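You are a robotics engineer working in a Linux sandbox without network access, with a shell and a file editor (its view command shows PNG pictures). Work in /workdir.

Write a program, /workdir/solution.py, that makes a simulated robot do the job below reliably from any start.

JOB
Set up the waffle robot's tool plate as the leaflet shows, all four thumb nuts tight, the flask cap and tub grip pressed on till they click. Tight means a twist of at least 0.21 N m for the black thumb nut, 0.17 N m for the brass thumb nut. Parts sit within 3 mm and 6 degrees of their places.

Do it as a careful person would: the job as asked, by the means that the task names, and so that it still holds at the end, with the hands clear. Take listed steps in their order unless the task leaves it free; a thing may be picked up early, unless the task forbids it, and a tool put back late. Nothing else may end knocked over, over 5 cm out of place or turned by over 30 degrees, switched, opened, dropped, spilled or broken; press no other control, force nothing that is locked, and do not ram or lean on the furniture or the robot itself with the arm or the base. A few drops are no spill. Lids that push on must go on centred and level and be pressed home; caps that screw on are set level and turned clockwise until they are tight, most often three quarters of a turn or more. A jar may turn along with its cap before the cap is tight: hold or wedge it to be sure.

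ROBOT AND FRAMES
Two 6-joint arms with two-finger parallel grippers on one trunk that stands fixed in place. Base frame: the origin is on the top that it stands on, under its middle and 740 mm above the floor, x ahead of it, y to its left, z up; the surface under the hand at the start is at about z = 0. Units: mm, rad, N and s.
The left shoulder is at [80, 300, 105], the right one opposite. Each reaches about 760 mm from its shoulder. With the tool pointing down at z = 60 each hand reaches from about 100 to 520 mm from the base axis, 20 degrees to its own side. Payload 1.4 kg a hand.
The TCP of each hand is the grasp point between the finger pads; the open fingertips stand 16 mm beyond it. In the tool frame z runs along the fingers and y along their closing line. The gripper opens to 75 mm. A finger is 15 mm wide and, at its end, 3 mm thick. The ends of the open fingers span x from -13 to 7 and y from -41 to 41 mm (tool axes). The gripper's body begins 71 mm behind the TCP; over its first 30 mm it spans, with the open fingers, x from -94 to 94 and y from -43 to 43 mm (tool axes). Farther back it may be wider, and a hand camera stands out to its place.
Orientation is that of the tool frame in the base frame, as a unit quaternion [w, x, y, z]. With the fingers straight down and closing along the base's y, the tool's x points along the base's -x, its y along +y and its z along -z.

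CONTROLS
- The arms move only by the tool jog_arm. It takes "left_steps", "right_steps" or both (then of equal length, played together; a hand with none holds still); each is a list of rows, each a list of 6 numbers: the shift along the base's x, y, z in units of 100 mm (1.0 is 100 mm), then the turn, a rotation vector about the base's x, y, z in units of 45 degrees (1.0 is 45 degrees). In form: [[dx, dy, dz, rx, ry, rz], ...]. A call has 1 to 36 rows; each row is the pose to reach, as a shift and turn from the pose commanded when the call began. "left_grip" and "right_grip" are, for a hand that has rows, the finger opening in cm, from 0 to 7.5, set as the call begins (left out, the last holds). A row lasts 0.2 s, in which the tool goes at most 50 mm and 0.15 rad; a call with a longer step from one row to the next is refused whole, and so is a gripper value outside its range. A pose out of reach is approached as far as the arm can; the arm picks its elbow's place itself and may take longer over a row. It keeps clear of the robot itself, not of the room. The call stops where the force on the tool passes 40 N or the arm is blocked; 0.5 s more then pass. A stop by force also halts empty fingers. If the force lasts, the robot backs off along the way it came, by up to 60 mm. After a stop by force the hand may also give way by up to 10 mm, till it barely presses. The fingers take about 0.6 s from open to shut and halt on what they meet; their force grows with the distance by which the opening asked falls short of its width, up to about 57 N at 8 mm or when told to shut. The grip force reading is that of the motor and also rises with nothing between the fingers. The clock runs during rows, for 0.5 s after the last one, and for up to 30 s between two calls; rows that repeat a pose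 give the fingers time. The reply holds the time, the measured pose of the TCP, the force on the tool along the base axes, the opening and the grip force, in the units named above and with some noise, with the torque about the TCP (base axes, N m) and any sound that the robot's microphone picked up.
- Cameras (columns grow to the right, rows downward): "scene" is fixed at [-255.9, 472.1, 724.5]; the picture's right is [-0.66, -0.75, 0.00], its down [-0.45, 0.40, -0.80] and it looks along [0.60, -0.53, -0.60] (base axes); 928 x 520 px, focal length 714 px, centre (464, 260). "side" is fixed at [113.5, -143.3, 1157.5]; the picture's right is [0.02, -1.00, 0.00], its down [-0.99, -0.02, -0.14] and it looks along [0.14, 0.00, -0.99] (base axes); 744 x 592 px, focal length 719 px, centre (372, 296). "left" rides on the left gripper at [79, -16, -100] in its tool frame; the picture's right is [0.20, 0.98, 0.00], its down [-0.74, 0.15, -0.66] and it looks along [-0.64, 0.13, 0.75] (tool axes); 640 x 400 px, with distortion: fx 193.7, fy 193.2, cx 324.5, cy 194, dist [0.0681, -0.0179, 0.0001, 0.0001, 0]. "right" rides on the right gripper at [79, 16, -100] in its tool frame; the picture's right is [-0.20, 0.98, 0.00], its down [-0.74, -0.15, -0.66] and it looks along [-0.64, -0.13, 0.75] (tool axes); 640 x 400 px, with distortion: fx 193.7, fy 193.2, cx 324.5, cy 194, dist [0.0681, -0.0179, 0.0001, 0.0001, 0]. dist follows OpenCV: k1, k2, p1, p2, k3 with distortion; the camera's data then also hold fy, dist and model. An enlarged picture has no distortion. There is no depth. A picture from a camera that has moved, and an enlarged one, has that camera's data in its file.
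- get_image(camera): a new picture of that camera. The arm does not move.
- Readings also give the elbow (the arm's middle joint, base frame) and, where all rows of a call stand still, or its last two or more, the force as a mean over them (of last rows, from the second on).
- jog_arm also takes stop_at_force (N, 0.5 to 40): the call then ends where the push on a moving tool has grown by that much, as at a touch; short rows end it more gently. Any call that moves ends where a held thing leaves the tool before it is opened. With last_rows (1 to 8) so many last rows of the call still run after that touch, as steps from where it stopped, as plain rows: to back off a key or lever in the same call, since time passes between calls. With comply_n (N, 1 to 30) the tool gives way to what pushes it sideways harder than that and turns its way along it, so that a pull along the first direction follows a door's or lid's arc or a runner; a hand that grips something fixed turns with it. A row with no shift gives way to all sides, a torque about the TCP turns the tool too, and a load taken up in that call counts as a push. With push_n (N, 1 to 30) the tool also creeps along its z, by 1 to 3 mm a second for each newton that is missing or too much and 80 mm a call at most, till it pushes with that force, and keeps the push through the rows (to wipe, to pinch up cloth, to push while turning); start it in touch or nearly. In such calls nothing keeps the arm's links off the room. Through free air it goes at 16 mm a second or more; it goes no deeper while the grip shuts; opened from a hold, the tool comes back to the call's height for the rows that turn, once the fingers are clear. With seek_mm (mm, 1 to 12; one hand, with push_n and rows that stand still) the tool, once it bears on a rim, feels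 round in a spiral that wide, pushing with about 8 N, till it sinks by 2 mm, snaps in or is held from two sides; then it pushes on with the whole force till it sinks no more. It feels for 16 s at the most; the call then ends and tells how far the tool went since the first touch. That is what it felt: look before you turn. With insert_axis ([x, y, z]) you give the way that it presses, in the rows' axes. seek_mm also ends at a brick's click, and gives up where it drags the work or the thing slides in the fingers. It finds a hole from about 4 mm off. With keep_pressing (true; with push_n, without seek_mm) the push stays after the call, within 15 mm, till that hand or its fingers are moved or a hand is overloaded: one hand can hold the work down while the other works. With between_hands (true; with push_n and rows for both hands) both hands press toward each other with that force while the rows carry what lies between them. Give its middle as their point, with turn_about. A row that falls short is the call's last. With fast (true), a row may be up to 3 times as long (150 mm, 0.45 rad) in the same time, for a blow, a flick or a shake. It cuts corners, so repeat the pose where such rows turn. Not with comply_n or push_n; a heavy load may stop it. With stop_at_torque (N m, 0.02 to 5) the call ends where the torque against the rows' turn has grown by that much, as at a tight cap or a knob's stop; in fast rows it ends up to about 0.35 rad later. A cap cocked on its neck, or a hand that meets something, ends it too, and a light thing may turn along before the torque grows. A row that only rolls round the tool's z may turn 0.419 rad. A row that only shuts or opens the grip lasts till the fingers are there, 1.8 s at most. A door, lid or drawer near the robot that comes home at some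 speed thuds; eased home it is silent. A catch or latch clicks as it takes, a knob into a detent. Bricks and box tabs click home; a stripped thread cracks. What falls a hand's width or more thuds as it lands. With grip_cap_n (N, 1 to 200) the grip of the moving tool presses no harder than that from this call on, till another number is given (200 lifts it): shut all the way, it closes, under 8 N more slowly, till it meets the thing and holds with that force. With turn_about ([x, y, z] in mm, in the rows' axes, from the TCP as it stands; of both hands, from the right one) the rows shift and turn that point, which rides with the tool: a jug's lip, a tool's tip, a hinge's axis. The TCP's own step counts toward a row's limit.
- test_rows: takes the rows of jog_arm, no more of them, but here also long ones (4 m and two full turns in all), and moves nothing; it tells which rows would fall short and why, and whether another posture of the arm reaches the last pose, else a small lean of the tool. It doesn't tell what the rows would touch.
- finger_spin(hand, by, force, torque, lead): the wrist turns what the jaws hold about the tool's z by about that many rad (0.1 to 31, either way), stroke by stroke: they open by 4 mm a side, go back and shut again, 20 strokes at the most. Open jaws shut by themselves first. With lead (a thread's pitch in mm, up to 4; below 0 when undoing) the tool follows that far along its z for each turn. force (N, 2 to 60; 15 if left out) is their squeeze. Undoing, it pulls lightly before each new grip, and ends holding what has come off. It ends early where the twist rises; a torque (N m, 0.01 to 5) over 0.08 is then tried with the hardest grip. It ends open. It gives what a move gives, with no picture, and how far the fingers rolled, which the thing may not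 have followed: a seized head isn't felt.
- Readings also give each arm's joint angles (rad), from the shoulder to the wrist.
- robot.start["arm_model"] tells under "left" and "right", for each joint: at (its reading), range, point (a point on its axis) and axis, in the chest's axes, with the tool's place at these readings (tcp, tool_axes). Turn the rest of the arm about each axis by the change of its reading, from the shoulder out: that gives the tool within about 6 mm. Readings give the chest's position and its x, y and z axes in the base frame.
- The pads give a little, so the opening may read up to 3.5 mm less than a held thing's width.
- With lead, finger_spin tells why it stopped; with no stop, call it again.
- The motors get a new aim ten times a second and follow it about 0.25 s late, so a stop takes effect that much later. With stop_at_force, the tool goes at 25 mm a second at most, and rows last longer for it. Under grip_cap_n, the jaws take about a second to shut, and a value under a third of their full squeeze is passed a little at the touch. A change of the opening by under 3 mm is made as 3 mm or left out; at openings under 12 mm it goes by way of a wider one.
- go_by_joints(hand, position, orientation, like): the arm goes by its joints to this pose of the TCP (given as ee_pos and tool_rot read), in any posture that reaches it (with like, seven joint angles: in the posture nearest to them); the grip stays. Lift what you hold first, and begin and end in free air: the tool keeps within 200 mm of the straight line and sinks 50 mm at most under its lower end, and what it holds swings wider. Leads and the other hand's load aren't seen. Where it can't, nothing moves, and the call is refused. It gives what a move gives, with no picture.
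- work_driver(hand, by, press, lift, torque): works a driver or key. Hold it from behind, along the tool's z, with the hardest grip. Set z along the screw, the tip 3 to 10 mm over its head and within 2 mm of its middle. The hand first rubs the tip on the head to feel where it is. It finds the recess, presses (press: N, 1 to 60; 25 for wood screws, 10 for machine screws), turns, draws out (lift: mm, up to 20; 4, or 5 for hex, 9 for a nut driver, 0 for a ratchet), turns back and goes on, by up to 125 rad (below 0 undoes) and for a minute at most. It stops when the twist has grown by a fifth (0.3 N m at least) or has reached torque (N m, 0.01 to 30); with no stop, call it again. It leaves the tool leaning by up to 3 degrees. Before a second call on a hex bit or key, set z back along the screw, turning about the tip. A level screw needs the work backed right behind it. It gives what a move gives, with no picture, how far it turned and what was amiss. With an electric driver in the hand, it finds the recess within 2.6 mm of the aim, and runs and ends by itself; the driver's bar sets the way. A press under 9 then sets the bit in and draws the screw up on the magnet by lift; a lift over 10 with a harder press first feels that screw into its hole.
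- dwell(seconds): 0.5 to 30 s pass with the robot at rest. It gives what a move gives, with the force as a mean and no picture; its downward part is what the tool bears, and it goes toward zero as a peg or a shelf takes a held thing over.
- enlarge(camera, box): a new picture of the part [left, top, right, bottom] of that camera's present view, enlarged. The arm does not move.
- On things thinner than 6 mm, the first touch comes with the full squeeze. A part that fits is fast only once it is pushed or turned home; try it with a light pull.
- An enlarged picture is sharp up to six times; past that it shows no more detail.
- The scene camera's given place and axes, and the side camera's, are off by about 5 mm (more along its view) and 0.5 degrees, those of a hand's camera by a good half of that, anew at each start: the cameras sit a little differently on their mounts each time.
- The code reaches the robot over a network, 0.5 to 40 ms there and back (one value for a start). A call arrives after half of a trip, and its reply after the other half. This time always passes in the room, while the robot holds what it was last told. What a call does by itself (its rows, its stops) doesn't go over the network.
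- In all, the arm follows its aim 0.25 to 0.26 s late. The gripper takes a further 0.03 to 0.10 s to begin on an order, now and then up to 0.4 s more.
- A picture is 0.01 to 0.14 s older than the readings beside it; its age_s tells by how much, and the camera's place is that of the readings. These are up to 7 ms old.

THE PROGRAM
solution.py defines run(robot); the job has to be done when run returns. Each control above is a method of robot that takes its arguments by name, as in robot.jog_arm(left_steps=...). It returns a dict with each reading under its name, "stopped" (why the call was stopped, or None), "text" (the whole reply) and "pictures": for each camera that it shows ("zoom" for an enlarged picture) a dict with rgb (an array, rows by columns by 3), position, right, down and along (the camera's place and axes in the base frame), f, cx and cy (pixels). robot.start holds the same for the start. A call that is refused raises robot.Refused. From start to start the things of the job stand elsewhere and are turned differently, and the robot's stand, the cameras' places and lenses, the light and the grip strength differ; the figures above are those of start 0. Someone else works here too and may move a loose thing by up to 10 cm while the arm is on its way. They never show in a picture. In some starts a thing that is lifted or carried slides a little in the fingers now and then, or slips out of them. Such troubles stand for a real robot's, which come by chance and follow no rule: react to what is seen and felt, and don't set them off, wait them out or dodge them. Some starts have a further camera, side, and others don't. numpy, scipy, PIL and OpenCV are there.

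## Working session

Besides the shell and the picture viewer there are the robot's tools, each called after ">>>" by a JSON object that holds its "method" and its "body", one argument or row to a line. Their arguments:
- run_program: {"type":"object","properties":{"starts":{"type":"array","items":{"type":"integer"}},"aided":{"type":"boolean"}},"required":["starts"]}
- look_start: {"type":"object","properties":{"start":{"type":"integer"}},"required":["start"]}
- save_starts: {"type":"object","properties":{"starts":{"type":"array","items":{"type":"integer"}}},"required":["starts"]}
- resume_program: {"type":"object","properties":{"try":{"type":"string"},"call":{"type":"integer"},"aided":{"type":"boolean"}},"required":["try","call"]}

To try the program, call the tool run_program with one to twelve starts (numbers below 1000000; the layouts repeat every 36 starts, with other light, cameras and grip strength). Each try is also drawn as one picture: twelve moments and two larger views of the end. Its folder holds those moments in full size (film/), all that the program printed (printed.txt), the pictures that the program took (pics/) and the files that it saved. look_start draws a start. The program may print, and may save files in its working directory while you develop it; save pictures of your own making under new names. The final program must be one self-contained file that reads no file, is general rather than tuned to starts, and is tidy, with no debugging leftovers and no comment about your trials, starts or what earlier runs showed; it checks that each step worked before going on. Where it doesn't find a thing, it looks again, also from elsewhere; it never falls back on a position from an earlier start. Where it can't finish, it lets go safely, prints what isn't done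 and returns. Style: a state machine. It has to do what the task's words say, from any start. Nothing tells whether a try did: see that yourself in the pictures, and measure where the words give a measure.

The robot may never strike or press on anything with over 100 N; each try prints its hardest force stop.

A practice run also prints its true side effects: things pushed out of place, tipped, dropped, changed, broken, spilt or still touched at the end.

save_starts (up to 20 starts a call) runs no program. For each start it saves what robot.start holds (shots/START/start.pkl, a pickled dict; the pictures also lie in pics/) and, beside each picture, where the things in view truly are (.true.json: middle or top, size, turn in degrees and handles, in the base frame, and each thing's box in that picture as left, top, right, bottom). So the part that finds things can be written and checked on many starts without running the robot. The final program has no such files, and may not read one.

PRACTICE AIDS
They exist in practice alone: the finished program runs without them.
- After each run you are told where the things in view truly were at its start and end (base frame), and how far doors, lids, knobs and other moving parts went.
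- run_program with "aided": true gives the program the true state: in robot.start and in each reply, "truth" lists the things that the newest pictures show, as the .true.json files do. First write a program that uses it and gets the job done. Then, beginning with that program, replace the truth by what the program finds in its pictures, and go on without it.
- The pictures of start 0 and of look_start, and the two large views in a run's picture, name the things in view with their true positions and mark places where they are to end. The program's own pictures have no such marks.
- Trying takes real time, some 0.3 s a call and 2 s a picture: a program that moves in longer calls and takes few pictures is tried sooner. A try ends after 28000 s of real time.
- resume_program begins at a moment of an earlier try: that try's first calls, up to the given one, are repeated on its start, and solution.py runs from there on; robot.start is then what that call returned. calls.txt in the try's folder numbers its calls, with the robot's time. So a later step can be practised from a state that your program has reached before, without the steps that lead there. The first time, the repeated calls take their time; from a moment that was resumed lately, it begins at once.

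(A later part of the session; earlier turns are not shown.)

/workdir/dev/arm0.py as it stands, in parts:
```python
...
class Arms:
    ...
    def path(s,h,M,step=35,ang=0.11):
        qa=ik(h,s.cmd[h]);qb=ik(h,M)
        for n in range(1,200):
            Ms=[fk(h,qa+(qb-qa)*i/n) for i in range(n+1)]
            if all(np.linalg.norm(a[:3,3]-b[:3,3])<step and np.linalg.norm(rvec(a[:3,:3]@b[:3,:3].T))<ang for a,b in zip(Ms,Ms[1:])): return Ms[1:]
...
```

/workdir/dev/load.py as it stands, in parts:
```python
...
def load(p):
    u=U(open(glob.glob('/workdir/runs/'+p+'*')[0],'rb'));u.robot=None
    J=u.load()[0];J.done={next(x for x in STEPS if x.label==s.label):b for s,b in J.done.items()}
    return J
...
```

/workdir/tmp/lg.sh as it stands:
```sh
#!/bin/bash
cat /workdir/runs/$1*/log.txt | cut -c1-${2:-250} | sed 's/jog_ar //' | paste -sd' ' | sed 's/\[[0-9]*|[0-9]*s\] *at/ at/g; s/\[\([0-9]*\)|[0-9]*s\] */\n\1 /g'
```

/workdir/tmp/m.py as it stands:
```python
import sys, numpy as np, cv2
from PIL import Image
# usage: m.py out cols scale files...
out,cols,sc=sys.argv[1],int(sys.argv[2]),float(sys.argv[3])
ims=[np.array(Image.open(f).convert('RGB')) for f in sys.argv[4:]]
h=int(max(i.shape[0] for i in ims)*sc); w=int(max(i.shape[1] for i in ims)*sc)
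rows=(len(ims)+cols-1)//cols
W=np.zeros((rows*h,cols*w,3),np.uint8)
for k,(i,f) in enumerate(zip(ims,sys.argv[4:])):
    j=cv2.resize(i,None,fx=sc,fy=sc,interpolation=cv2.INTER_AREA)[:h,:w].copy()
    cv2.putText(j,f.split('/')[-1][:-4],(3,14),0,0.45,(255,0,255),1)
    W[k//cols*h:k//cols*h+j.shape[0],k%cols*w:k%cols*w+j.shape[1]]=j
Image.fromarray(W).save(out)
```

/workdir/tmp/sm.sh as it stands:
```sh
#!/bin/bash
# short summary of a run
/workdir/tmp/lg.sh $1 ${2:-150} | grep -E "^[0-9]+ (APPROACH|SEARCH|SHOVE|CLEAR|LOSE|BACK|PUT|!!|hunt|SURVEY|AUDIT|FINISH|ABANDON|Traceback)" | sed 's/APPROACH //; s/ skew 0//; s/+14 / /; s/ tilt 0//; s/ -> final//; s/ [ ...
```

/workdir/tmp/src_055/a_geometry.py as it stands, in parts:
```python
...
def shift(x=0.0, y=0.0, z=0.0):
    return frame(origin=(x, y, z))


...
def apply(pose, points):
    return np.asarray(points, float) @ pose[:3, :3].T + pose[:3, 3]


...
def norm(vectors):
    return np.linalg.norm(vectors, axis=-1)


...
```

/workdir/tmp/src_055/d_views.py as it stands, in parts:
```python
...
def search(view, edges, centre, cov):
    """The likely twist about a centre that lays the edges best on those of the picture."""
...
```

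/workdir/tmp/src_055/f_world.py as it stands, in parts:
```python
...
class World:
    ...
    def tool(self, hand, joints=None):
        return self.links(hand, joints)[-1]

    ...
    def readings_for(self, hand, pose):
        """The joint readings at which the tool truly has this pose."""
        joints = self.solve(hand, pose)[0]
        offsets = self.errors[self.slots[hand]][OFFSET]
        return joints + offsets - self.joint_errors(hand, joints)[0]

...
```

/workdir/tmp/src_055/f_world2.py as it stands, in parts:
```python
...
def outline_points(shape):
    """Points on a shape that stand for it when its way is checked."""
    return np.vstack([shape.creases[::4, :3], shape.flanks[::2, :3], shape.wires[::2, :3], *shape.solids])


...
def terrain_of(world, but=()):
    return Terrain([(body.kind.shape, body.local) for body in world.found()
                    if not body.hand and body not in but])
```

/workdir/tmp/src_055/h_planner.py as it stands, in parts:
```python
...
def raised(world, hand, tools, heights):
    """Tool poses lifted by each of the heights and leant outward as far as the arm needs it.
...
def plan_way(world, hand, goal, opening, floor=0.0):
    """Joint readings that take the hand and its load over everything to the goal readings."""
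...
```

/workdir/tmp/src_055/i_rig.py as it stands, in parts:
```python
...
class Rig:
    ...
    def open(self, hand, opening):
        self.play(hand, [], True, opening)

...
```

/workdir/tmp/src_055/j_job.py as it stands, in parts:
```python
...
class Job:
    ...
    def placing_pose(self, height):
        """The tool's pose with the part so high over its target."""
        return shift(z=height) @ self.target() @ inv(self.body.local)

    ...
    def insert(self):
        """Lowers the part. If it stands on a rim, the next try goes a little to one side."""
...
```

View /workdir/tmp/a.png

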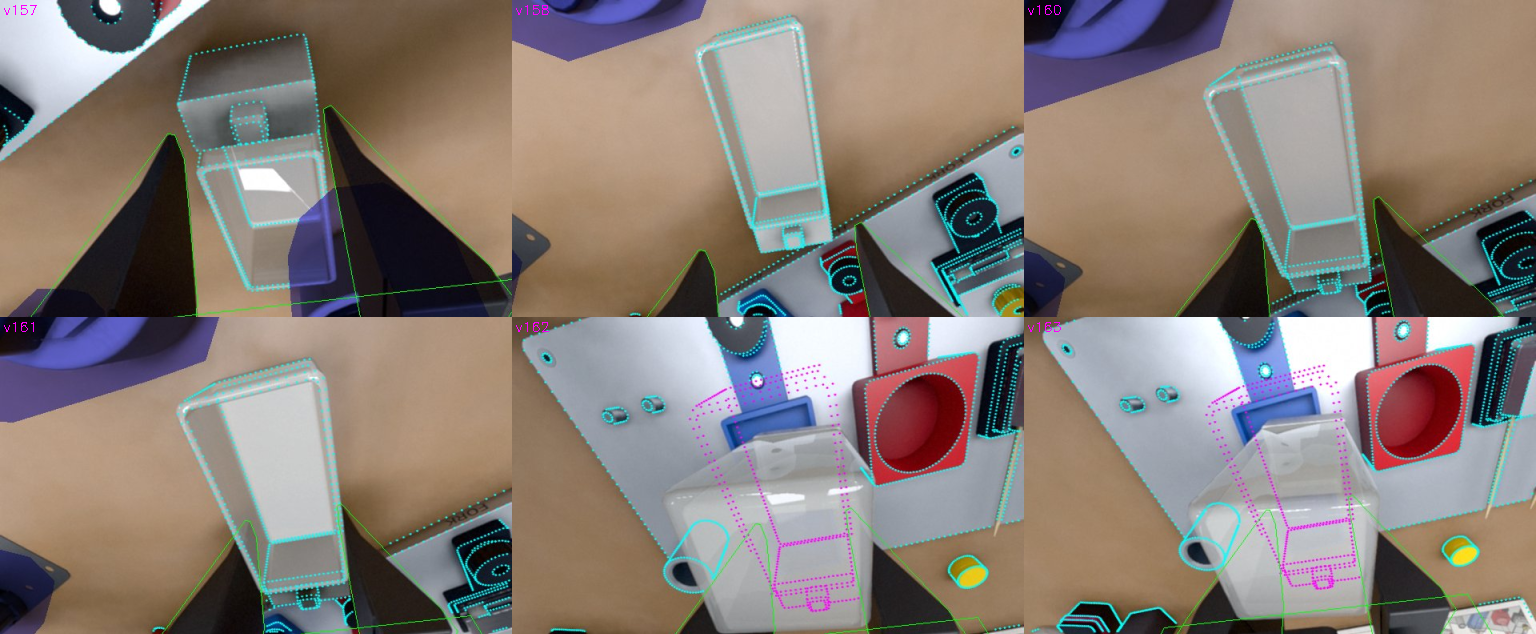

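```bash
cd /workdir; cat dev/load.py | head -40; cat > tmp/t90.py <<'E'
import sys;sys.path.insert(0,'/workdir/dev')
from load import *
J=load('055_start90/s0600_put_back.pkl')
w=J.world;b=J.body;h=J.hand
print(b.local.round(1))
start=w.readings_for(h,shift(z=8)@J.taken_at)
w.joints[h]=start
goal=raised(w,h,J.placing_pose(17)[None],[8])[1][0,0]
way=plan_way(w,h,goal,49)
T=terrain_of(w)
pts=apply(b.local,outline_points(b.kind.shape))
for j in way:
    t=w.tool(h,j);print(t[:3,3].round(0),(j/DEG).round(0),'tilt %.0f'%(np.degrees(np.arccos(-t[2,2]))),'gap %.0f %.0f'%(T.gap(T.bare,t,pts),T.gap(T.broad,t,pts)))
E
python3 tmp/t90.py | head -50
```

```text
import sys,glob
sys.path[:0]=['/workdir/src','/workdir/dev']
from hooks import *
def load(p):
    u=U(open(glob.glob('/workdir/runs/'+p+'*')[0],'rb'));u.robot=None
    J=u.load()[0];J.done={next(x for x in STEPS if x.label==s.label):b for s,b in J.done.items()}
    return J
def show(J,names=None):
    P=inv(J.world.named('plate')[0].local)
    for b in J.world.found():
        if (b.fitted or b.hand) and not names or names and b.kind.name in names:
            T=P@J.world.pose(b);print('  %-7s'%b.kind.name,f(T[:3,3]),f(rotvec(T)/DEG))
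from data import draw
def pics(run):
    out=[]
    for j in sorted(glob.glob('/workdir/runs/%s/pics/*_zoom.json'%run)):
        d=json.load(open(j));d['file']=j[:-4]+'png';out.append(d)
    return out
def last_view(J,run,hand=None):
    hand=hand or J.hand;p=(read_pose(J.rig.reply,hand)@camera_mount(hand))[:3,3]
    d=min(pics(run),key=lambda d:norm(np.array(d['position'])-p))
    d['rgb']=np.array(Image.open(d['file']).convert('RGB'))
    return J.rig._view(hand,d),d['file']
def overlay(v,items,sc=2,gamma=0.7,rad=10):
    im=(255*(v.rgb/255.)**gamma).astype(np.uint8)
    im=cv2.resize(im,None,fx=sc,fy=sc,interpolation=cv2.INTER_CUBIC)
    for P,c in items:
        u,z=v.project(P)
        for p in u[(z>10)&v.within(u)]: cv2.circle(im,tuple(int(round(x*16)) for x in (p+.5)*sc-.5),rad,c,-1,cv2.LINE_AA,4)
    return im
def onplane(v,T,px,axis,value):
    "back-project pixel to the plane local[axis]=value"
    e=apply(inv(T),v.eye);d=T[:3,:3].T@v.pose[:3,:3]@np.r_[(np.array(px)-v.centre)/v.focal,1]
    return e+d*(value-e[axis])/d[axis]
[[-0.  -1.   0.   9.7]
 [-1.   0.  -0.   0. ]
 [ 0.  -0.  -1.  34.1]
 [ 0.   0.   0.   1. ]]
[143.  -8.  42.] [ 66.   9.  24. -34.  -0. -87.] tilt 0 gap 7 7
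[143.  -8.  52.] [ 66.   8.  22. -32.  -0. -87.] tilt 0 gap 17 17
[143.  -8.  62.] [ 66.   8.  20. -30.  -0. -87.] tilt 0 gap 27 27
[143.  -8.  72.] [ 66.   7.  19. -27.  -0. -87.] tilt 0 gap 37 37
[153.  -9.  84.] [ 64.   8.  15. -24.  -0. -84.] tilt 0 gap 49 39
[164.  -9.  87.] [ 63.   9.  13. -24.  -0. -81.] tilt 0 gap 42 15
[175. -10.  89.] [ 61.  10.  12. -23.  -0. -78.] tilt 0 gap 18 17
[187. -12.  91.] [ 59.  11.  10. -22.  -0. -74.] tilt 0 gap 20 19
[198. -14.  93.] [ 57.  13.   8. -21.  -0. -71.] tilt 1 gap 21 21
[209. -17.  95.] [ 55.  14.   6. -21.   0. -68.] tilt 1 gap 24 23
[221. -20.  97.] [ 53.  15.   4. -20.   0. -65.] tilt 1 gap 26 16
[232. -24.  99.] [ 51.  16.   3. -19.   0. -62.] tilt 1 gap 18 18
[243. -29. 101.] [ 50.  17.   1. -18.   0. -59.] tilt 1 gap 20 20
[255. -34. 103.] [ 48.  18.  -1. -17.   0. -56.] tilt 1 gap 21 21
[266. -39. 105.] [ 46.  19.  -3. -17.   0. -53.] tilt 1 gap 23 23
[277. -45. 106.] [ 44.  20.  -5. -16.   0. -50.] tilt 1 gap 25 25
[289. -51.  98.] [ 42.  21.  -4. -17.   0. -47.] tilt 1 gap 16 16
[300. -58.  99.] [ 40.  22.  -6. -16.   0. -44.] tilt 1 gap 18 18
[311. -66. 101.] [ 38.  24.  -8. -16.   0. -40.] tilt 1 gap 20 19
[321. -74. 102.] [ 36.  25. -10. -15.   0. -37.] tilt 1 gap 40 21
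[332. -83. 103.] [ 35.  26. -12. -14.   0. -34.] tilt 1 gap 45 31
[342. -92.  95.] [ 33.  27. -11. -16.   0. -31.] tilt 1 gap 33 33
[ 352. -101.   86.] [ 31.  28. -11. -17.   0. -28.] tilt 2 gap 24 24
[ 352. -101.   76.] [ 31.  28.  -9. -19.   0. -28.] tilt 2 gap 14 14
```

View /workdir/runs/055_start90/film.png

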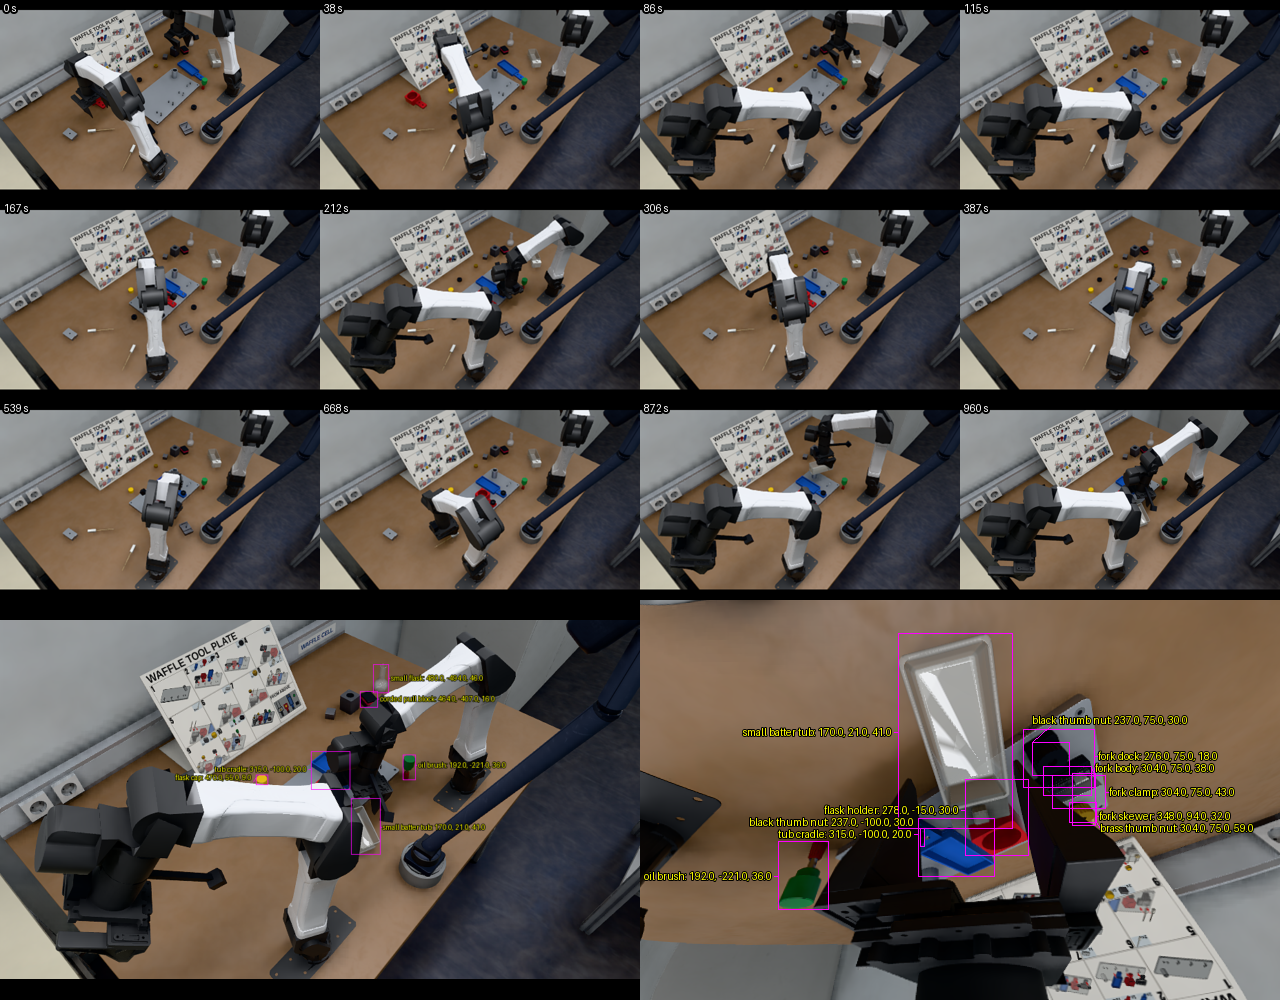

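```bash
cd /workdir; tmp/sm.sh 055_start91 | sed -n 1,12p; tmp/lg.sh 055_start91 200 | grep -E "view|CHOOSE|CHECK|SEARCH|SURVEY|gated|RESEAT" | awk '$1<=110 || ($1>=545 && $1<=740)' | cut -c1-170| head -70
```

```text
0 SURVEY  
160 cradle right w30 at [160 46 -2] -> [233 -2 0] 
183 cradle left w30 at [233 -2 0] 
211 holder left w58 at [490 490 -0] 
236 dock left w30 at [233 481 0] 
263 nut left w28 at [430 400 0] 
333 nut left w28 at [503 320 0] 
405 nut left w28 at [521 155 -0] 
474 body left w60 at [373 636 -0] 
501 skewer left w12 at [198 669 -0] 
528 skewer left w12 tilt 20 at [348 719 0] 
551 SURVEY  
0 SURVEY  
7 view 1 scene  
17 view 2 side dock 0.97 holder 0.65 tub 0.93 body 0.95 nut 0.93 brass 0.97 skewer 1.00 
17 gated cradle 0.96 30 
23 view 3 left cradle 0.91 plate 0.82 stand 1.00 pull 0.86 brush 0.89 tub 0.90 flask 0.69 cap 0.99 brass 0.44 nut 0.89 
29 view 4 left plate 0.93 pull 0.80 grip 0.64 brush 0.92 cradle 0.97 nut 0.96 nut 0.96 cap 0.99 nut 0.94 brass 0.93 
35 view 5 left holder 0.97 dock 0.92 body 0.96 plate 0.86 skewer 0.95 brass 0.97 nut 0.95 
43 view 6 left holder 0.97 body 0.94 plate 0.90 dock 0.91 pull 0.75 stand 0.99 brush 0.93 skewer 0.70 flask 0.83 nut 0.89 nut 0.88 grip 0.71 cap 0.98 nut 0.95 tub 0.67 
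50 gated tub 0.69 60 
50 view 7 right cradle 0.70 tub 0.30 plate 0.32 pull 0.62 brush 0.19 stand 0.25 flask 0.18 nut 0.13 grip 0.37 
56 gated stand 0.98 30 
56 gated tub 0.78 30 
56 view 8 right stand 0.49 tub 0.44 pull 0.87 
56 gated stand 0.99 30 
62 view 9 right  
70 gated tub 0.64 30 
70 gated cradle 0.94 30 
70 view 10 right tub 0.44 pull 0.74 plate 0.32 brush 0.83 nut 0.79 nut 0.84 grip 0.36 cradle 0.49 cap 0.70 
70 gated stand 0.99 30 
70 gated tub 0.62 30 
79 gated plate 0.90 30 
79 gated cap 0.93 30 
79 view 11 left tub 0.86 pull 0.81 plate 0.49 cradle 0.80 grip 0.81 brush 0.91 stand 1.00 cap 0.97 nut 0.90 
87 view 12 left holder 0.97 body 0.86 skewer 0.79 nut 0.96 cap 0.97 nut 0.92 skewer 0.66 plate 0.99 nut 0.75 
93 view 13 left body 0.93 holder 0.93 skewer 0.94 skewer 0.95 
99 gated plate 0.88 30 
99 view 14 left tub 0.79 plate 0.49 pull 0.83 stand 1.00 grip 0.78 brush 0.95 nut 0.98 flask 0.91 brass 0.93 cradle 0.99 
106 view 15 left plate 0.89 holder 0.98 body 0.96 dock 0.87 skewer 0.96 brass 0.97 nut 0.96 skewer 0.99 
546 view 133 left body 0.91 dock 0.90 holder 1.00 skewer 0.99 plate 1.00 cap 0.88 skewer 0.92 
551 view 134 left body 0.93 dock 0.91 holder 1.00 skewer 0.98 plate 1.00 cap 0.90 skewer 0.96 
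551 CHECK [-0.2 -0.4 -0.2] 0.4 
551 CHOOSE fork clamp try 0 missing ['clamp'] 
551 SURVEY  
557 view 135 scene tub 0.82 dock 0.71 body 0.81 holder 0.96 plate 0.95 skewer 0.93 nut 0.72 skewer 0.88 brass 0.95 nut 0.96 cap 1.00 
567 view 136 side plate 0.86 cradle 0.92 tub 0.92 holder 0.90 dock 0.76 pull 0.83 stand 0.99 body 0.77 grip 0.74 flask 0.82 brush 0.95 skewer 0.96 skewer 0.97 nut 0.82 nu
573 view 137 left tub 0.90 plate 0.82 stand 0.99 pull 0.85 grip 0.75 cradle 0.80 nut 0.91 flask 0.88 brass 0.97 
579 view 138 left cradle 0.98 plate 0.91 holder 0.95 dock 0.92 body 0.88 skewer 0.94 skewer 0.92 nut 0.96 nut 0.89 nut 0.75 cap 0.98 grip 0.77 brass 0.93 
585 view 139 left dock 0.86 body 0.83 plate 0.84 skewer 0.93 nut 0.94 nut 0.84 skewer 0.92 brass 0.96 holder 0.89 nut 0.85 cradle 0.95 
593 view 140 left cradle 0.86 plate 0.87 holder 0.98 pull 0.73 stand 0.99 dock 0.86 body 0.79 brush 0.94 flask 0.81 skewer 0.92 skewer 0.94 cap 0.99 grip 0.77 tub 0.73 nu
600 view 141 right plate 0.91 pull 0.79 tub 0.90 stand 0.99 grip 0.81 brush 0.90 flask 0.87 
606 view 142 right tub 0.91 stand 0.99 flask 0.86 
612 view 143 right  
620 view 144 right tub 0.86 plate 0.90 pull 0.83 stand 0.99 cradle 0.96 brush 0.92 grip 0.88 flask 0.91 cap 0.94 
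629 view 145 left tub 0.86 pull 0.77 stand 0.99 plate 0.90 cradle 0.91 grip 0.82 brush 0.90 cap 0.94 
637 view 146 left cap 0.96 plate 1.00 
643 view 147 left  
649 view 148 left cradle 0.96 plate 0.88 pull 0.78 stand 1.00 holder 0.95 grip 0.78 brush 0.93 nut 0.81 flask 0.94 nut 0.79 brass 0.91 
656 view 149 left cradle 0.96 holder 0.96 dock 0.82 plate 0.86 body 0.95 skewer 0.93 skewer 0.92 nut 0.94 nut 0.92 nut 0.82 brass 0.95 
664 view 150 left pull 0.76 stand 0.99 tub 0.79 plate 0.90 grip 0.76 cradle 0.96 brush 0.89 flask 0.68 cap 0.97 
673 view 151 right plate 0.87 tub 0.82 cradle 0.88 stand 0.99 pull 0.68 holder 0.92 dock 0.75 brush 0.96 nut 0.73 brass 0.95 nut 0.95 nut 0.93 flask 0.93 body 0.73 cap 0.
681 view 152 right flask 0.91 stand 1.00 
687 view 153 right  
693 view 154 right tub 0.76 pull 0.82 stand 1.00 plate 0.95 grip 0.84 cradle 0.78 brush 0.94 flask 0.87 cap 0.99 skewer 0.93 skewer 0.88 
702 view 155 right tub 0.85 
710 view 156 right plate 0.95 pull 0.82 cradle 0.94 stand 1.00 grip 0.83 brush 0.91 tub 0.85 cap 0.95 flask 0.97 
710 CHOOSE fork clamp try 0 missing ['clamp'] 
710 SEARCH  
717 view 157 right holder 0.91 nut 0.94 brass 0.87 plate 0.93 
728 view 158 right holder 0.95 cradle 0.93 plate 0.95 brass 0.93 nut 0.96 nut 0.93 dock 0.75 
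735 view 159 left plate 0.98 dock 0.82 
740 view 160 left brass 0.96 plate 0.86 
740 CHOOSE fork clamp try 0 missing [] 
```

```bash
cd /workdir; cat > tmp/ats.py <<'E'
import re,glob,sys,numpy as np,collections
out=[]
for fn in sorted(glob.glob('/workdir/runs/05[2-5]_*/log.txt')):
    st='';last=None
    for l in open(fn):
        m=re.match(r'\[(\d+)\|\d+s\] ([A-Z_]{4,})',l)
        if m: st=m[2]
        m=re.search(r'F \[([^\]]*)\]',l)
        if m: last=np.array(m[1].split(),float);line=l
        m=re.match(r'\[(\d+)\|\d+s\] +at \[([^\]]*)\]',l)
        if m: out.append((np.linalg.norm(np.array(m[2].split(),float)),np.linalg.norm(last),st,fn.split('/')[-2],m[1],m[2],'stopped' in line))
free=[o for o in out if o[2] in('SURVEY','SEARCH','APPROACH','CARRY','CHOOSE','AUDIT','REACH_NUT','FINISH') and not o[6]]
a=np.array([o[:2] for o in free]);print(len(a),np.percentile(a,[50,90,99,99.9],axis=0).round(1))
for o in sorted(free,reverse=True)[:22]: print('%.1f F%.0f'%o[:2],*o[2:6])
print([('%.0f %.1f'%(o[1],o[0]),)+o[2:5] for o in sorted(free,key=lambda o:-o[1])[:12]])
E
python3 tmp/ats.py
```

```text
2649 [[ 1.6  2.8]
 [ 3.2  6.8]
 [ 5.8 10.7]
 [15.9 12.6]]
53.4 F16 CARRY 055_start84 79 -20.9 -48.4 8.7
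21.5 F20 CARRY 055_start90 598 -15.7 7.3 12.7
18.2 F3 APPROACH 054_start80 508 0.8 -2.6 18.0
14.7 F7 SEARCH 054_start82 273 13.2 -5.9 2.6
13.9 F5 SEARCH 054_start82 279 -6.1 -11.2 -5.5
12.8 F9 APPROACH 054_start82 270 -10.7 6.0 -3.5
9.8 F3 APPROACH 055_start84 90 -9.5 -2.2 -0.3
9.5 F4 APPROACH 054_start82 267 7.6 -5.2 2.5
7.9 F5 CHOOSE 054_start76 722 6.5 2.5 3.8
7.7 F4 CARRY 054_start82 620 1.8 3.2 6.8
7.6 F3 AUDIT 055_start86 744 0.6 -7.5 -1.3
7.5 F2 CARRY 054_start83 903 -1.5 -6.4 -3.7
7.4 F3 APPROACH 055_start76 444 6.6 3.3 0.8
7.2 F9 CARRY 055_start74 443 -7.0 0.1 -1.7
6.9 F4 AUDIT 055_start86 750 5.5 -0.9 4.0
6.4 F11 APPROACH 055_start90 275 3.2 -4.5 3.3
6.4 F5 CARRY 054_start75 713 -4.8 -4.0 -1.3
6.4 F5 CHOOSE 054_start75 512 -4.2 -4.7 -0.8
6.3 F3 APPROACH 055_start84 553 -5.6 -0.9 2.8
6.3 F1 CHOOSE 055_start74 455 -1.1 4.7 4.0
6.2 F10 APPROACH 054_start82 290 3.7 -4.6 2.0
6.2 F5 CHOOSE 055_start76 418 1.1 6.1 -0.6
[('20 21.5', 'CARRY', '055_start90', '598'), ('16 53.4', 'CARRY', '055_start84', '79'), ('13 1.1', 'APPROACH', '054_start72', '587'), ('12 2.0', 'APPROACH', '054_start76', '271'), ('12 1.3', 'APPROACH', '055_start88', '733'), ('12 2.0', 'APPROACH', '054_start77', '308'), ('12 2.9', 'APPROACH', '055_start87', '272'), ('12 1.8', 'APPROACH', '055_start76', '776'), ('12 1.7', 'APPROACH', '054_start81', '254'), ('12 1.6', 'APPROACH', '054_start82', '613'), ('12 3.0', 'APPROACH', '055_start84', '379'), ('11 2.2', 'SEARCH', '054_start76', '829')]
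```

```bash
cd /workdir; tmp/lg.sh 055_start84 220 | awk '$1>=66 && $1<=92' | cut -c1-220; echo; tmp/lg.sh 054_start80 200 | awk '$1>=503 && $1<=510'; echo; tmp/lg.sh 054_start82 200 | awk '$1>=261 && $1<=273'
```

```text
66 APPROACH cradle right w30+14 tilt 0 skew 0 at [371 -402 -0] -> final 
67 r 11 [4.4 117.8 -143.5]  -> [283.7 -424.9 121.4] F [3 -1 3] M [-0.03 0.04 0.03] gap 75.1 0.1   t81  at [0.7 0.1 -1.1] 
68 r 1 [0.0 0.0 0.0] {'right_grip': 4.4} -> [284.0 -424.3 121.2] F [-2 0 -2] M [-0.02 0.01 0.02] gap 44.0 0.0   t82 
69 gated tub 0.84 30 
69 view 10 right tub 0.85 plate 0.91 brass 0.90 brush 0.94 stand 0.98 pull 0.86 cap 0.99 cradle 0.88 
70 r 6 [-0.2 -1.5 -73.3]  -> [284.0 -425.4 50.0] F [2 -0 1] M [0.02 0.04 0.02] gap 44.0 0.1   t84  at [0.4 -0.4 1.9] 
71 view 11 right cradle 0.91 plate 0.96 tub 0.89 
72 r 2 [-1.5 0.3 -22.0]  -> [281.9 -425.2 25.7] F [-1 -0 1] M [0.04 0.02 -0.01] gap 44.0 0.1   t85  at [-0.8 -0.4 -2.0] 
73 view 12 right cradle 0.92 tub 0.89 plate 0.95 
73 GRASP  
74 r 1 [1.2 1.1 -4.5]  -> [283.2 -424.2 22.0] F [-1 -0 1] M [0.00 0.05 0.04] gap 44.0 0.1   t86  at [0.3 0.7 0.2] 
75 r 1 [-0.5 -1.1 -4.0]  -> [281.8 -424.9 18.0] F [2 -1 1] M [0.00 0.07 -0.01] gap 44.0 0.1   t87  at [-1.1 0.0 0.2] 
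76 r 1 [0.0 0.0 0.0] {'grip_cap_n': 200.0, 'right_grip': 0.0} -> [281.6 -425.2 17.7] F [-3 3 0] M [-0.05 0.06 -0.01] gap 29.2 54.0   t88 
77 r 2 [-1.2 -0.2 9.7]  -> [281.1 -426.2 26.3] F [1 -1 -3] M [-0.03 0.03 -0.06] gap 29.2 53.8   t89  at [-0.5 -1.0 0.6] 
78 view 13 right tub 0.89 plate 0.87 cradle 0.88 
78 held err [32.1 -200.3 -3.8][-0.1 -0.0 14.3] slide [-1.0 -0.7 -0.7][0.2 -0.2 0.3] 
78 CARRY  
79 r 18 [-34.6 230.2 36.7]  -> [227.1 -245.3 73.2] F [-2 -14 7] M [-1.10 -0.52 -1.93] gap 34.6 53.7   t93  at [-20.9 -48.4 8.7] 
80 view 14 right plate 0.82 brass 0.55 cradle 0.21 
80 held err [-22.3 -70.7 43.4][-17.5 2.6 -7.5] slide [-1.1 -0.7 -0.7][0.2 -0.3 0.4] 
81 view 15 right tub 0.79 plate 0.89 brass 0.84 cradle 0.48 
81 held err [-22.6 -70.6 44.1][-17.8 2.5 -7.6] slide [-1.0 -0.7 -0.7][0.2 -0.3 0.4] 
81 PUT_BACK  
82 r 16 [90.2 -213.3 -36.8]  -> [342.3 -408.2 29.9] F [-0 0 4] M [0.09 -0.30 0.05] gap 28.9 53.6   t98  at [60.9 17.4 -2.5] 
83 r 5 [-61.1 -18.3 -6.0]  -> [290.5 -423.8 21.6] F [4 0 8] M [0.30 -0.38 0.05] gap 28.9 54.1   t100  at [9.0 1.9 -0.5] 
84 r 5 [-8.0 -1.6 -3.0]  -> [286.6 -424.6 21.1] F [2 2 14] M [0.32 -0.74 0.09] gap 28.9 53.9   t101  at [5.1 1.1 3.0] 
84 RELEASE [376.4 -401.3 5.7][1.3 -1.1 -75.4] 
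85 r 1 [0.0 0.0 0.0] {'right_grip': 3.5} -> [271.3 -428.1 19.7] F [0 -0 1] M [0.03 -0.09 0.05] gap 34.8 0.0   t102 
86 r 4 [-8.9 -2.6 31.6]  -> [260.3 -429.5 49.6] F [1 -1 -2] M [-0.01 -0.06 -0.02] gap 34.8 0.1   t104  at [-11.1 -1.5 1.9] 
87 view 16 right tub 0.86 plate 0.87 cradle 0.91 
87 CHOOSE tub cradle try 1 missing [] 
89 APPROACH cradle right w30+14 tilt 0 skew 0 at [378 -401 0] -> final 
90 r 8 [31.1 8.6 71.8]  -> [289.9 -422.6 122.2] F [2 -1 2] M [0.01 0.05 0.02] gap 34.8 0.0   t107  at [-9.5 -2.2 -0.3] 
91 r 1 [0.0 0.0 0.0] {'right_grip': 4.4} -> [289.7 -422.4 122.0] F [2 -1 0] M [-0.01 0.01 -0.02] gap 44.0 0.1   t108 
92 view 17 right tub 0.76 plate 0.92 brush 0.97 brass 0.91 pull 0.88 stand 1.00 cradle 0.88 

503 r 1 [0.0 0.0 0.0] {'right_grip': 5.0} -> [71.7 156.7 137.8] F [0 2 2] M [-0.03 0.04 -0.02] gap 49.6 0.1   t1039 
504 view 121 right skewer 0.82 
505 r 5 [-2.3 1.4 -66.1]  -> [68.7 157.6 71.8] F [1 6 2] M [-0.05 0.03 0.01] gap 49.6 0.1   t1043  at [-0.6 -0.7 -1.8] 
506 view 122 right skewer 0.87 
507 r 2 [-0.1 1.4 -18.4]  -> [68.7 157.4 71.6] F [1 5 1] M [-0.06 0.04 -0.03] gap 49.6 0.0  right hand out of reach, approached as far as the arm can: row 1 (row 1: the arm would me 
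508 r 1 [1.2 -0.6 -0.5]  -> [69.5 156.7 71.7] F [1 3 1] M [-0.02 0.05 -0.03] gap 49.6 0.1   t1046  at [0.6 -0.9 -0.0]  at [0.8 -2.6 18.0] 
508 !! Blocked 
508 BACK_OFF  
509 r 4 [1.6 -2.2 30.4]  -> [71.5 155.7 102.2] F [-1 -8 -2] M [0.06 0.03 -0.01] gap 49.6 0.0   t1048  at [1.2 0.3 0.5] 

261 r 1 [0.0 0.0 0.0] {'right_grip': 4.0} -> [239.3 -125.5 41.3] F [-2 -2 0] M [0.00 0.05 0.03] gap 40.4 0.0   t423 
262 r 4 [-1.7 -1.3 28.9]  -> [240.0 -126.1 68.4] F [-1 0 -4] M [0.07 -0.01 0.00] gap 40.4 0.1   t424  at [0.5 -0.4 -0.9] 
263 view 68 right nut 0.80 holder 0.99 plate 0.98 
263 CHECK [0.1 -0.1 0.2] 0.6 
263 CHOOSE black nut of the fork dock try 0 missing [] 
264 r 32 [-43.8 -411.7 235.0]  -> [196.5 -538.7 304.9] F [-1 2 -4] M [-0.07 0.00 0.01] gap 40.4 0.1   t432  at [-1.0 -0.5 1.0] 
266 APPROACH nut left w28+14 tilt 0 skew 0 at [483 91 0] -> final 
267 l 30 [287.5 -470.2 -175.3]  -> [492.5 63.4 133.2] F [3 -2 0] M [-0.20 -0.28 0.08] gap 34.8 0.0   t439  at [7.6 -5.2 2.5] 
268 l 1 [0.0 0.0 0.0] {'left_grip': 4.2} -> [494.4 61.8 133.7] F [-7 5 -4] M [-0.24 -0.36 -0.02] gap 42.0 0.1   t440 
269 view 69 left skewer 0.76 nut 0.93 
270 l 6 [-9.9 2.2 -75.3]  -> [472.5 72.1 53.3] F [7 -5 1] M [0.03 0.08 -0.03] gap 42.0 0.0   t442  at [-10.7 6.0 -3.5] 
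271 view 70 left nut 0.03 
271 SEARCH  
273 l 18 [-52.2 20.2 113.9]  -> [435.6 84.9 169.2] F [6 -4 1] M [-0.23 -0.46 -0.08] gap 42.0 0.1   t447  at [13.2 -5.9 2.6] 
```

```bash
cd /workdir; python3 tmp/m.py tmp/a.png 3 0.4 runs/055_start91/v001.jpg runs/055_start91/v002.jpg runs/055_start91/v005.jpg runs/055_start91/v013.jpg runs/055_start91/v015.jpg runs/055_start91/v012.jpg; python3 -c "
from PIL import Image;print(Image.open('/workdir/tmp/a.png').size)"
```

```text
(1926, 1012)
```

View /workdir/tmp/a.png

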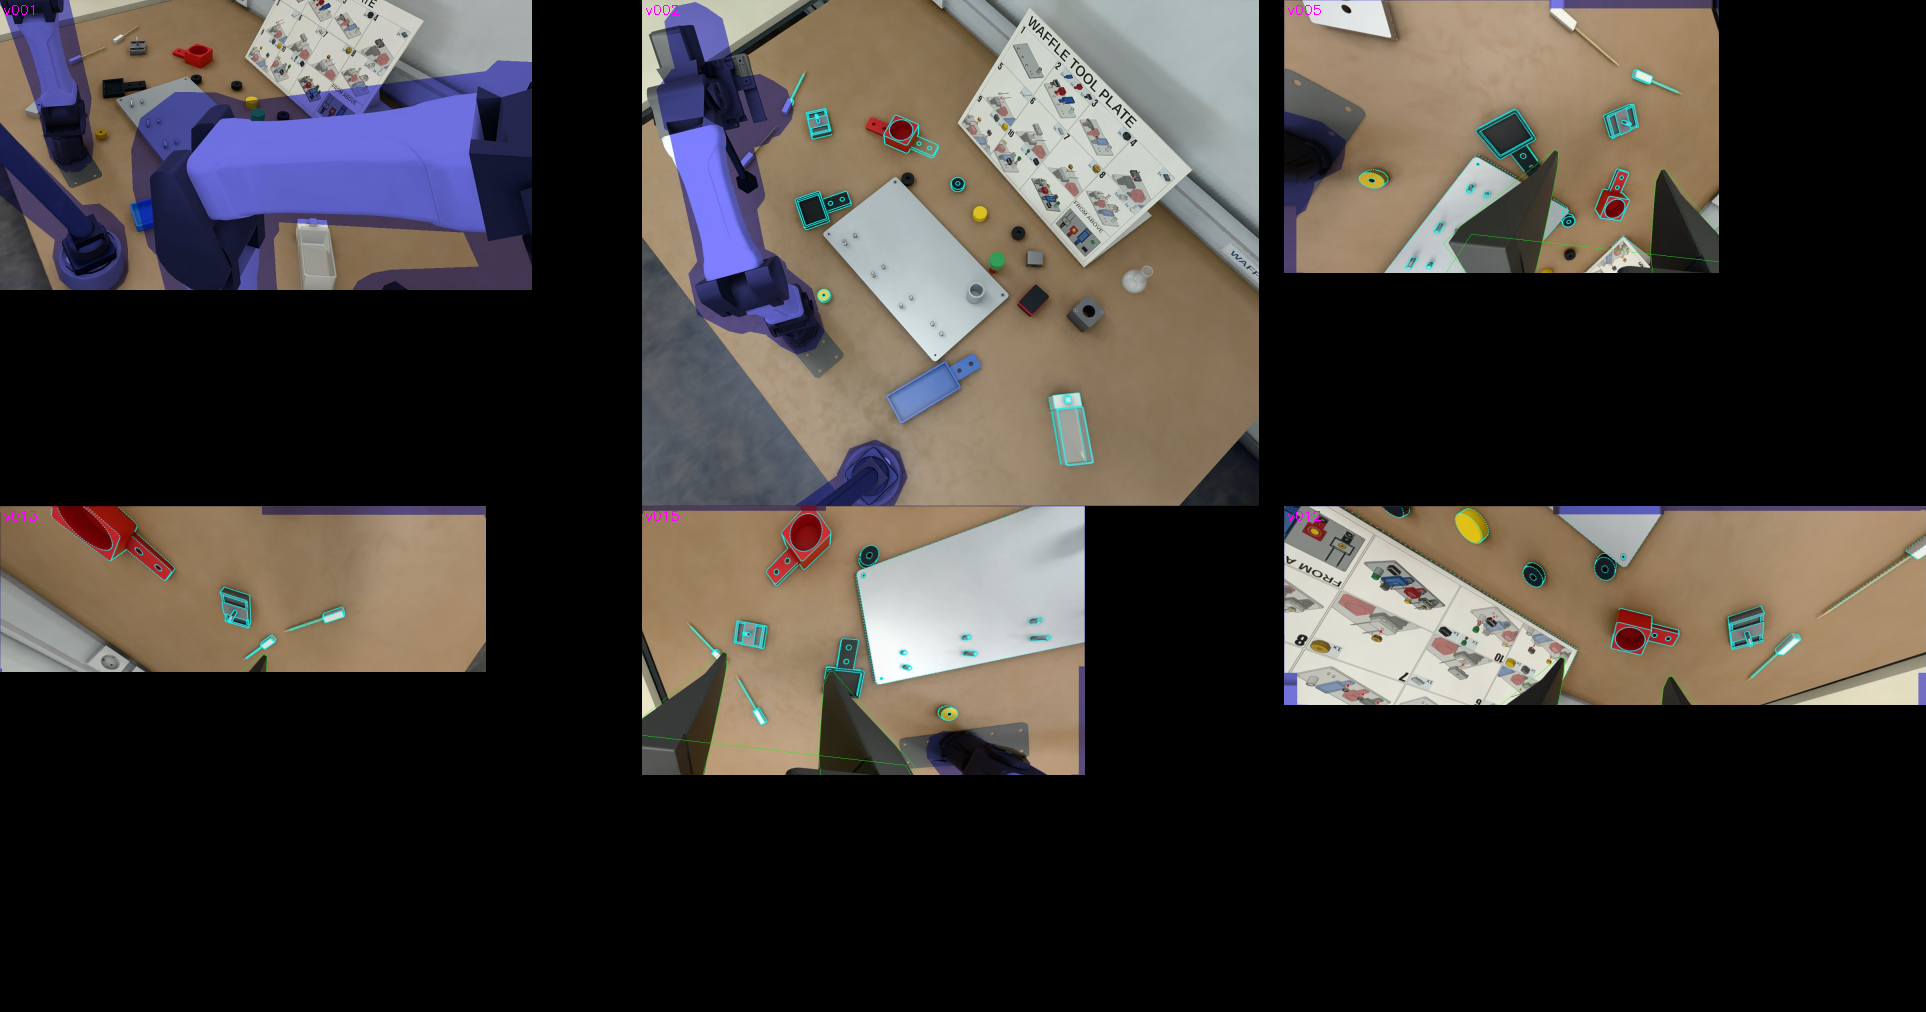

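```bash
cd /workdir; python3 tmp/m.py tmp/a.png 3 0.8 runs/055_start84/v013.jpg runs/055_start84/v014.jpg runs/055_start84/v015.jpg; cat > tmp/t84.py <<'E'
import sys;sys.path.insert(0,'/workdir/dev')
from load import *
J=load('055_start84/s0081_put_back.pkl')
w=J.world;b=J.body;h=J.hand
start=w.readings_for(h,shift(z=8)@J.taken_at)
w.joints[h]=start
goal=raised(w,h,J.placing_pose(27)[None],[8])[1][0,0]
way=plan_way(w,h,goal,29)
T=terrain_of(w)
pts=apply(b.local,outline_points(b.kind.shape))
for j in way:
    t=w.tool(h,j);print(t[:3,3].round(0),(j/DEG).round(0),'tilt %.0f'%(np.degrees(np.arccos(-t[2,2]))),'gap %.0f %.0f'%(T.gap(T.bare,t,pts),T.gap(T.broad,t,pts)),'low %.0f'%apply(t,pts)[:,2].min())
E
python3 tmp/t84.py | head -50; grep -n "TUBE" src/c_shapes.py
```

```text
[ 279. -426.   26.] [-23.   7.  30. -38.   0.  35.] tilt 0 gap 8 8 low 8
[ 279. -426.   36.] [-23.   7.  28. -36.   0.  35.] tilt 0 gap 18 18 low 18
[ 279. -426.   46.] [-23.   6.  27. -34.   0.  35.] tilt 0 gap 28 28 low 28
[ 281. -417.   47.] [-21.   6.  27. -33.   1.  33.] tilt 0 gap 30 30 low 30
[ 283. -407.   49.] [-20.   5.  27. -33.   1.  31.] tilt 0 gap 31 31 low 31
[ 284. -398.   51.] [-18.   5.  27. -32.   1.  28.] tilt 0 gap 33 33 low 33
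[ 286. -388.   52.] [-16.   4.  27. -32.   1.  26.] tilt 0 gap 35 23 low 35
[ 286. -379.   64.] [-14.   3.  25. -29.   1.  23.] tilt 0 gap 35 34 low 46
[ 287. -370.   76.] [-12.   3.  23. -27.   1.  21.] tilt 0 gap 46 46 low 58
[ 287. -360.   87.] [-10.   2.  21. -24.   1.  18.] tilt 0 gap 58 58 low 70
[ 287. -351.   99.] [ -8.   1.  19. -21.   1.  16.] tilt 0 gap 69 59 low 81
[ 287. -341.  101.] [ -7.   1.  19. -21.   1.  13.] tilt 0 gap 61 19 low 83
[ 286. -332.  102.] [ -5.   0.  19. -21.   1.  11.] tilt 0 gap 20 20 low 84
[ 285. -323.  104.] [ -3.   0.  19. -20.   1.   8.] tilt 0 gap 22 22 low 86
[ 284. -314.  105.] [ -1.  -0.  19. -20.   1.   6.] tilt 0 gap 23 23 low 87
[ 282. -305.  107.] [  1.  -1.  19. -19.   1.   3.] tilt 0 gap 25 25 low 89
[ 280. -296.   98.] [  3.  -1.  21. -21.   1.   1.] tilt 0 gap 56 16 low 80
[ 278. -287.  100.] [  5.  -1.  21. -21.   1.  -1.] tilt 0 gap 58 22 low 82
[ 276. -278.  101.] [  6.  -1.  21. -21.   1.  -4.] tilt 1 gap 24 20 low 83
[ 273. -270.  103.] [  8.  -2.  21. -20.   1.  -6.] tilt 1 gap 21 21 low 85
[ 271. -261.  104.] [ 10.  -2.  21. -20.   1.  -9.] tilt 1 gap 23 23 low 86
[ 267. -253.  106.] [ 12.  -2.  21. -19.   1. -11.] tilt 1 gap 24 24 low 87
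[ 264. -245.   97.] [ 14.  -2.  23. -21.   1. -14.] tilt 1 gap 16 16 low 79
[ 260. -237.   99.] [ 16.  -3.  23. -21.   1. -16.] tilt 1 gap 68 17 low 80
[ 257. -229.  100.] [ 18.  -3.  23. -21.   1. -19.] tilt 1 gap 70 50 low 82
[ 252. -221.   92.] [ 19.  -3.  25. -22.   1. -21.] tilt 1 gap 52 40 low 73
[ 248. -214.   83.] [ 21.  -3.  27. -24.   1. -23.] tilt 1 gap 33 31 low 64
[ 244. -207.   74.] [ 23.  -3.  29. -26.   1. -26.] tilt 1 gap 33 22 low 56
[ 244. -207.   64.] [ 23.  -3.  31. -29.   1. -26.] tilt 1 gap 23 12 low 46
178:TUBE, PULL_PINS = (130.0, 45.0), (130.0, -55.0)
192:    shape.rod(*TUBE, 32, PLATE_TOP, 64)
```

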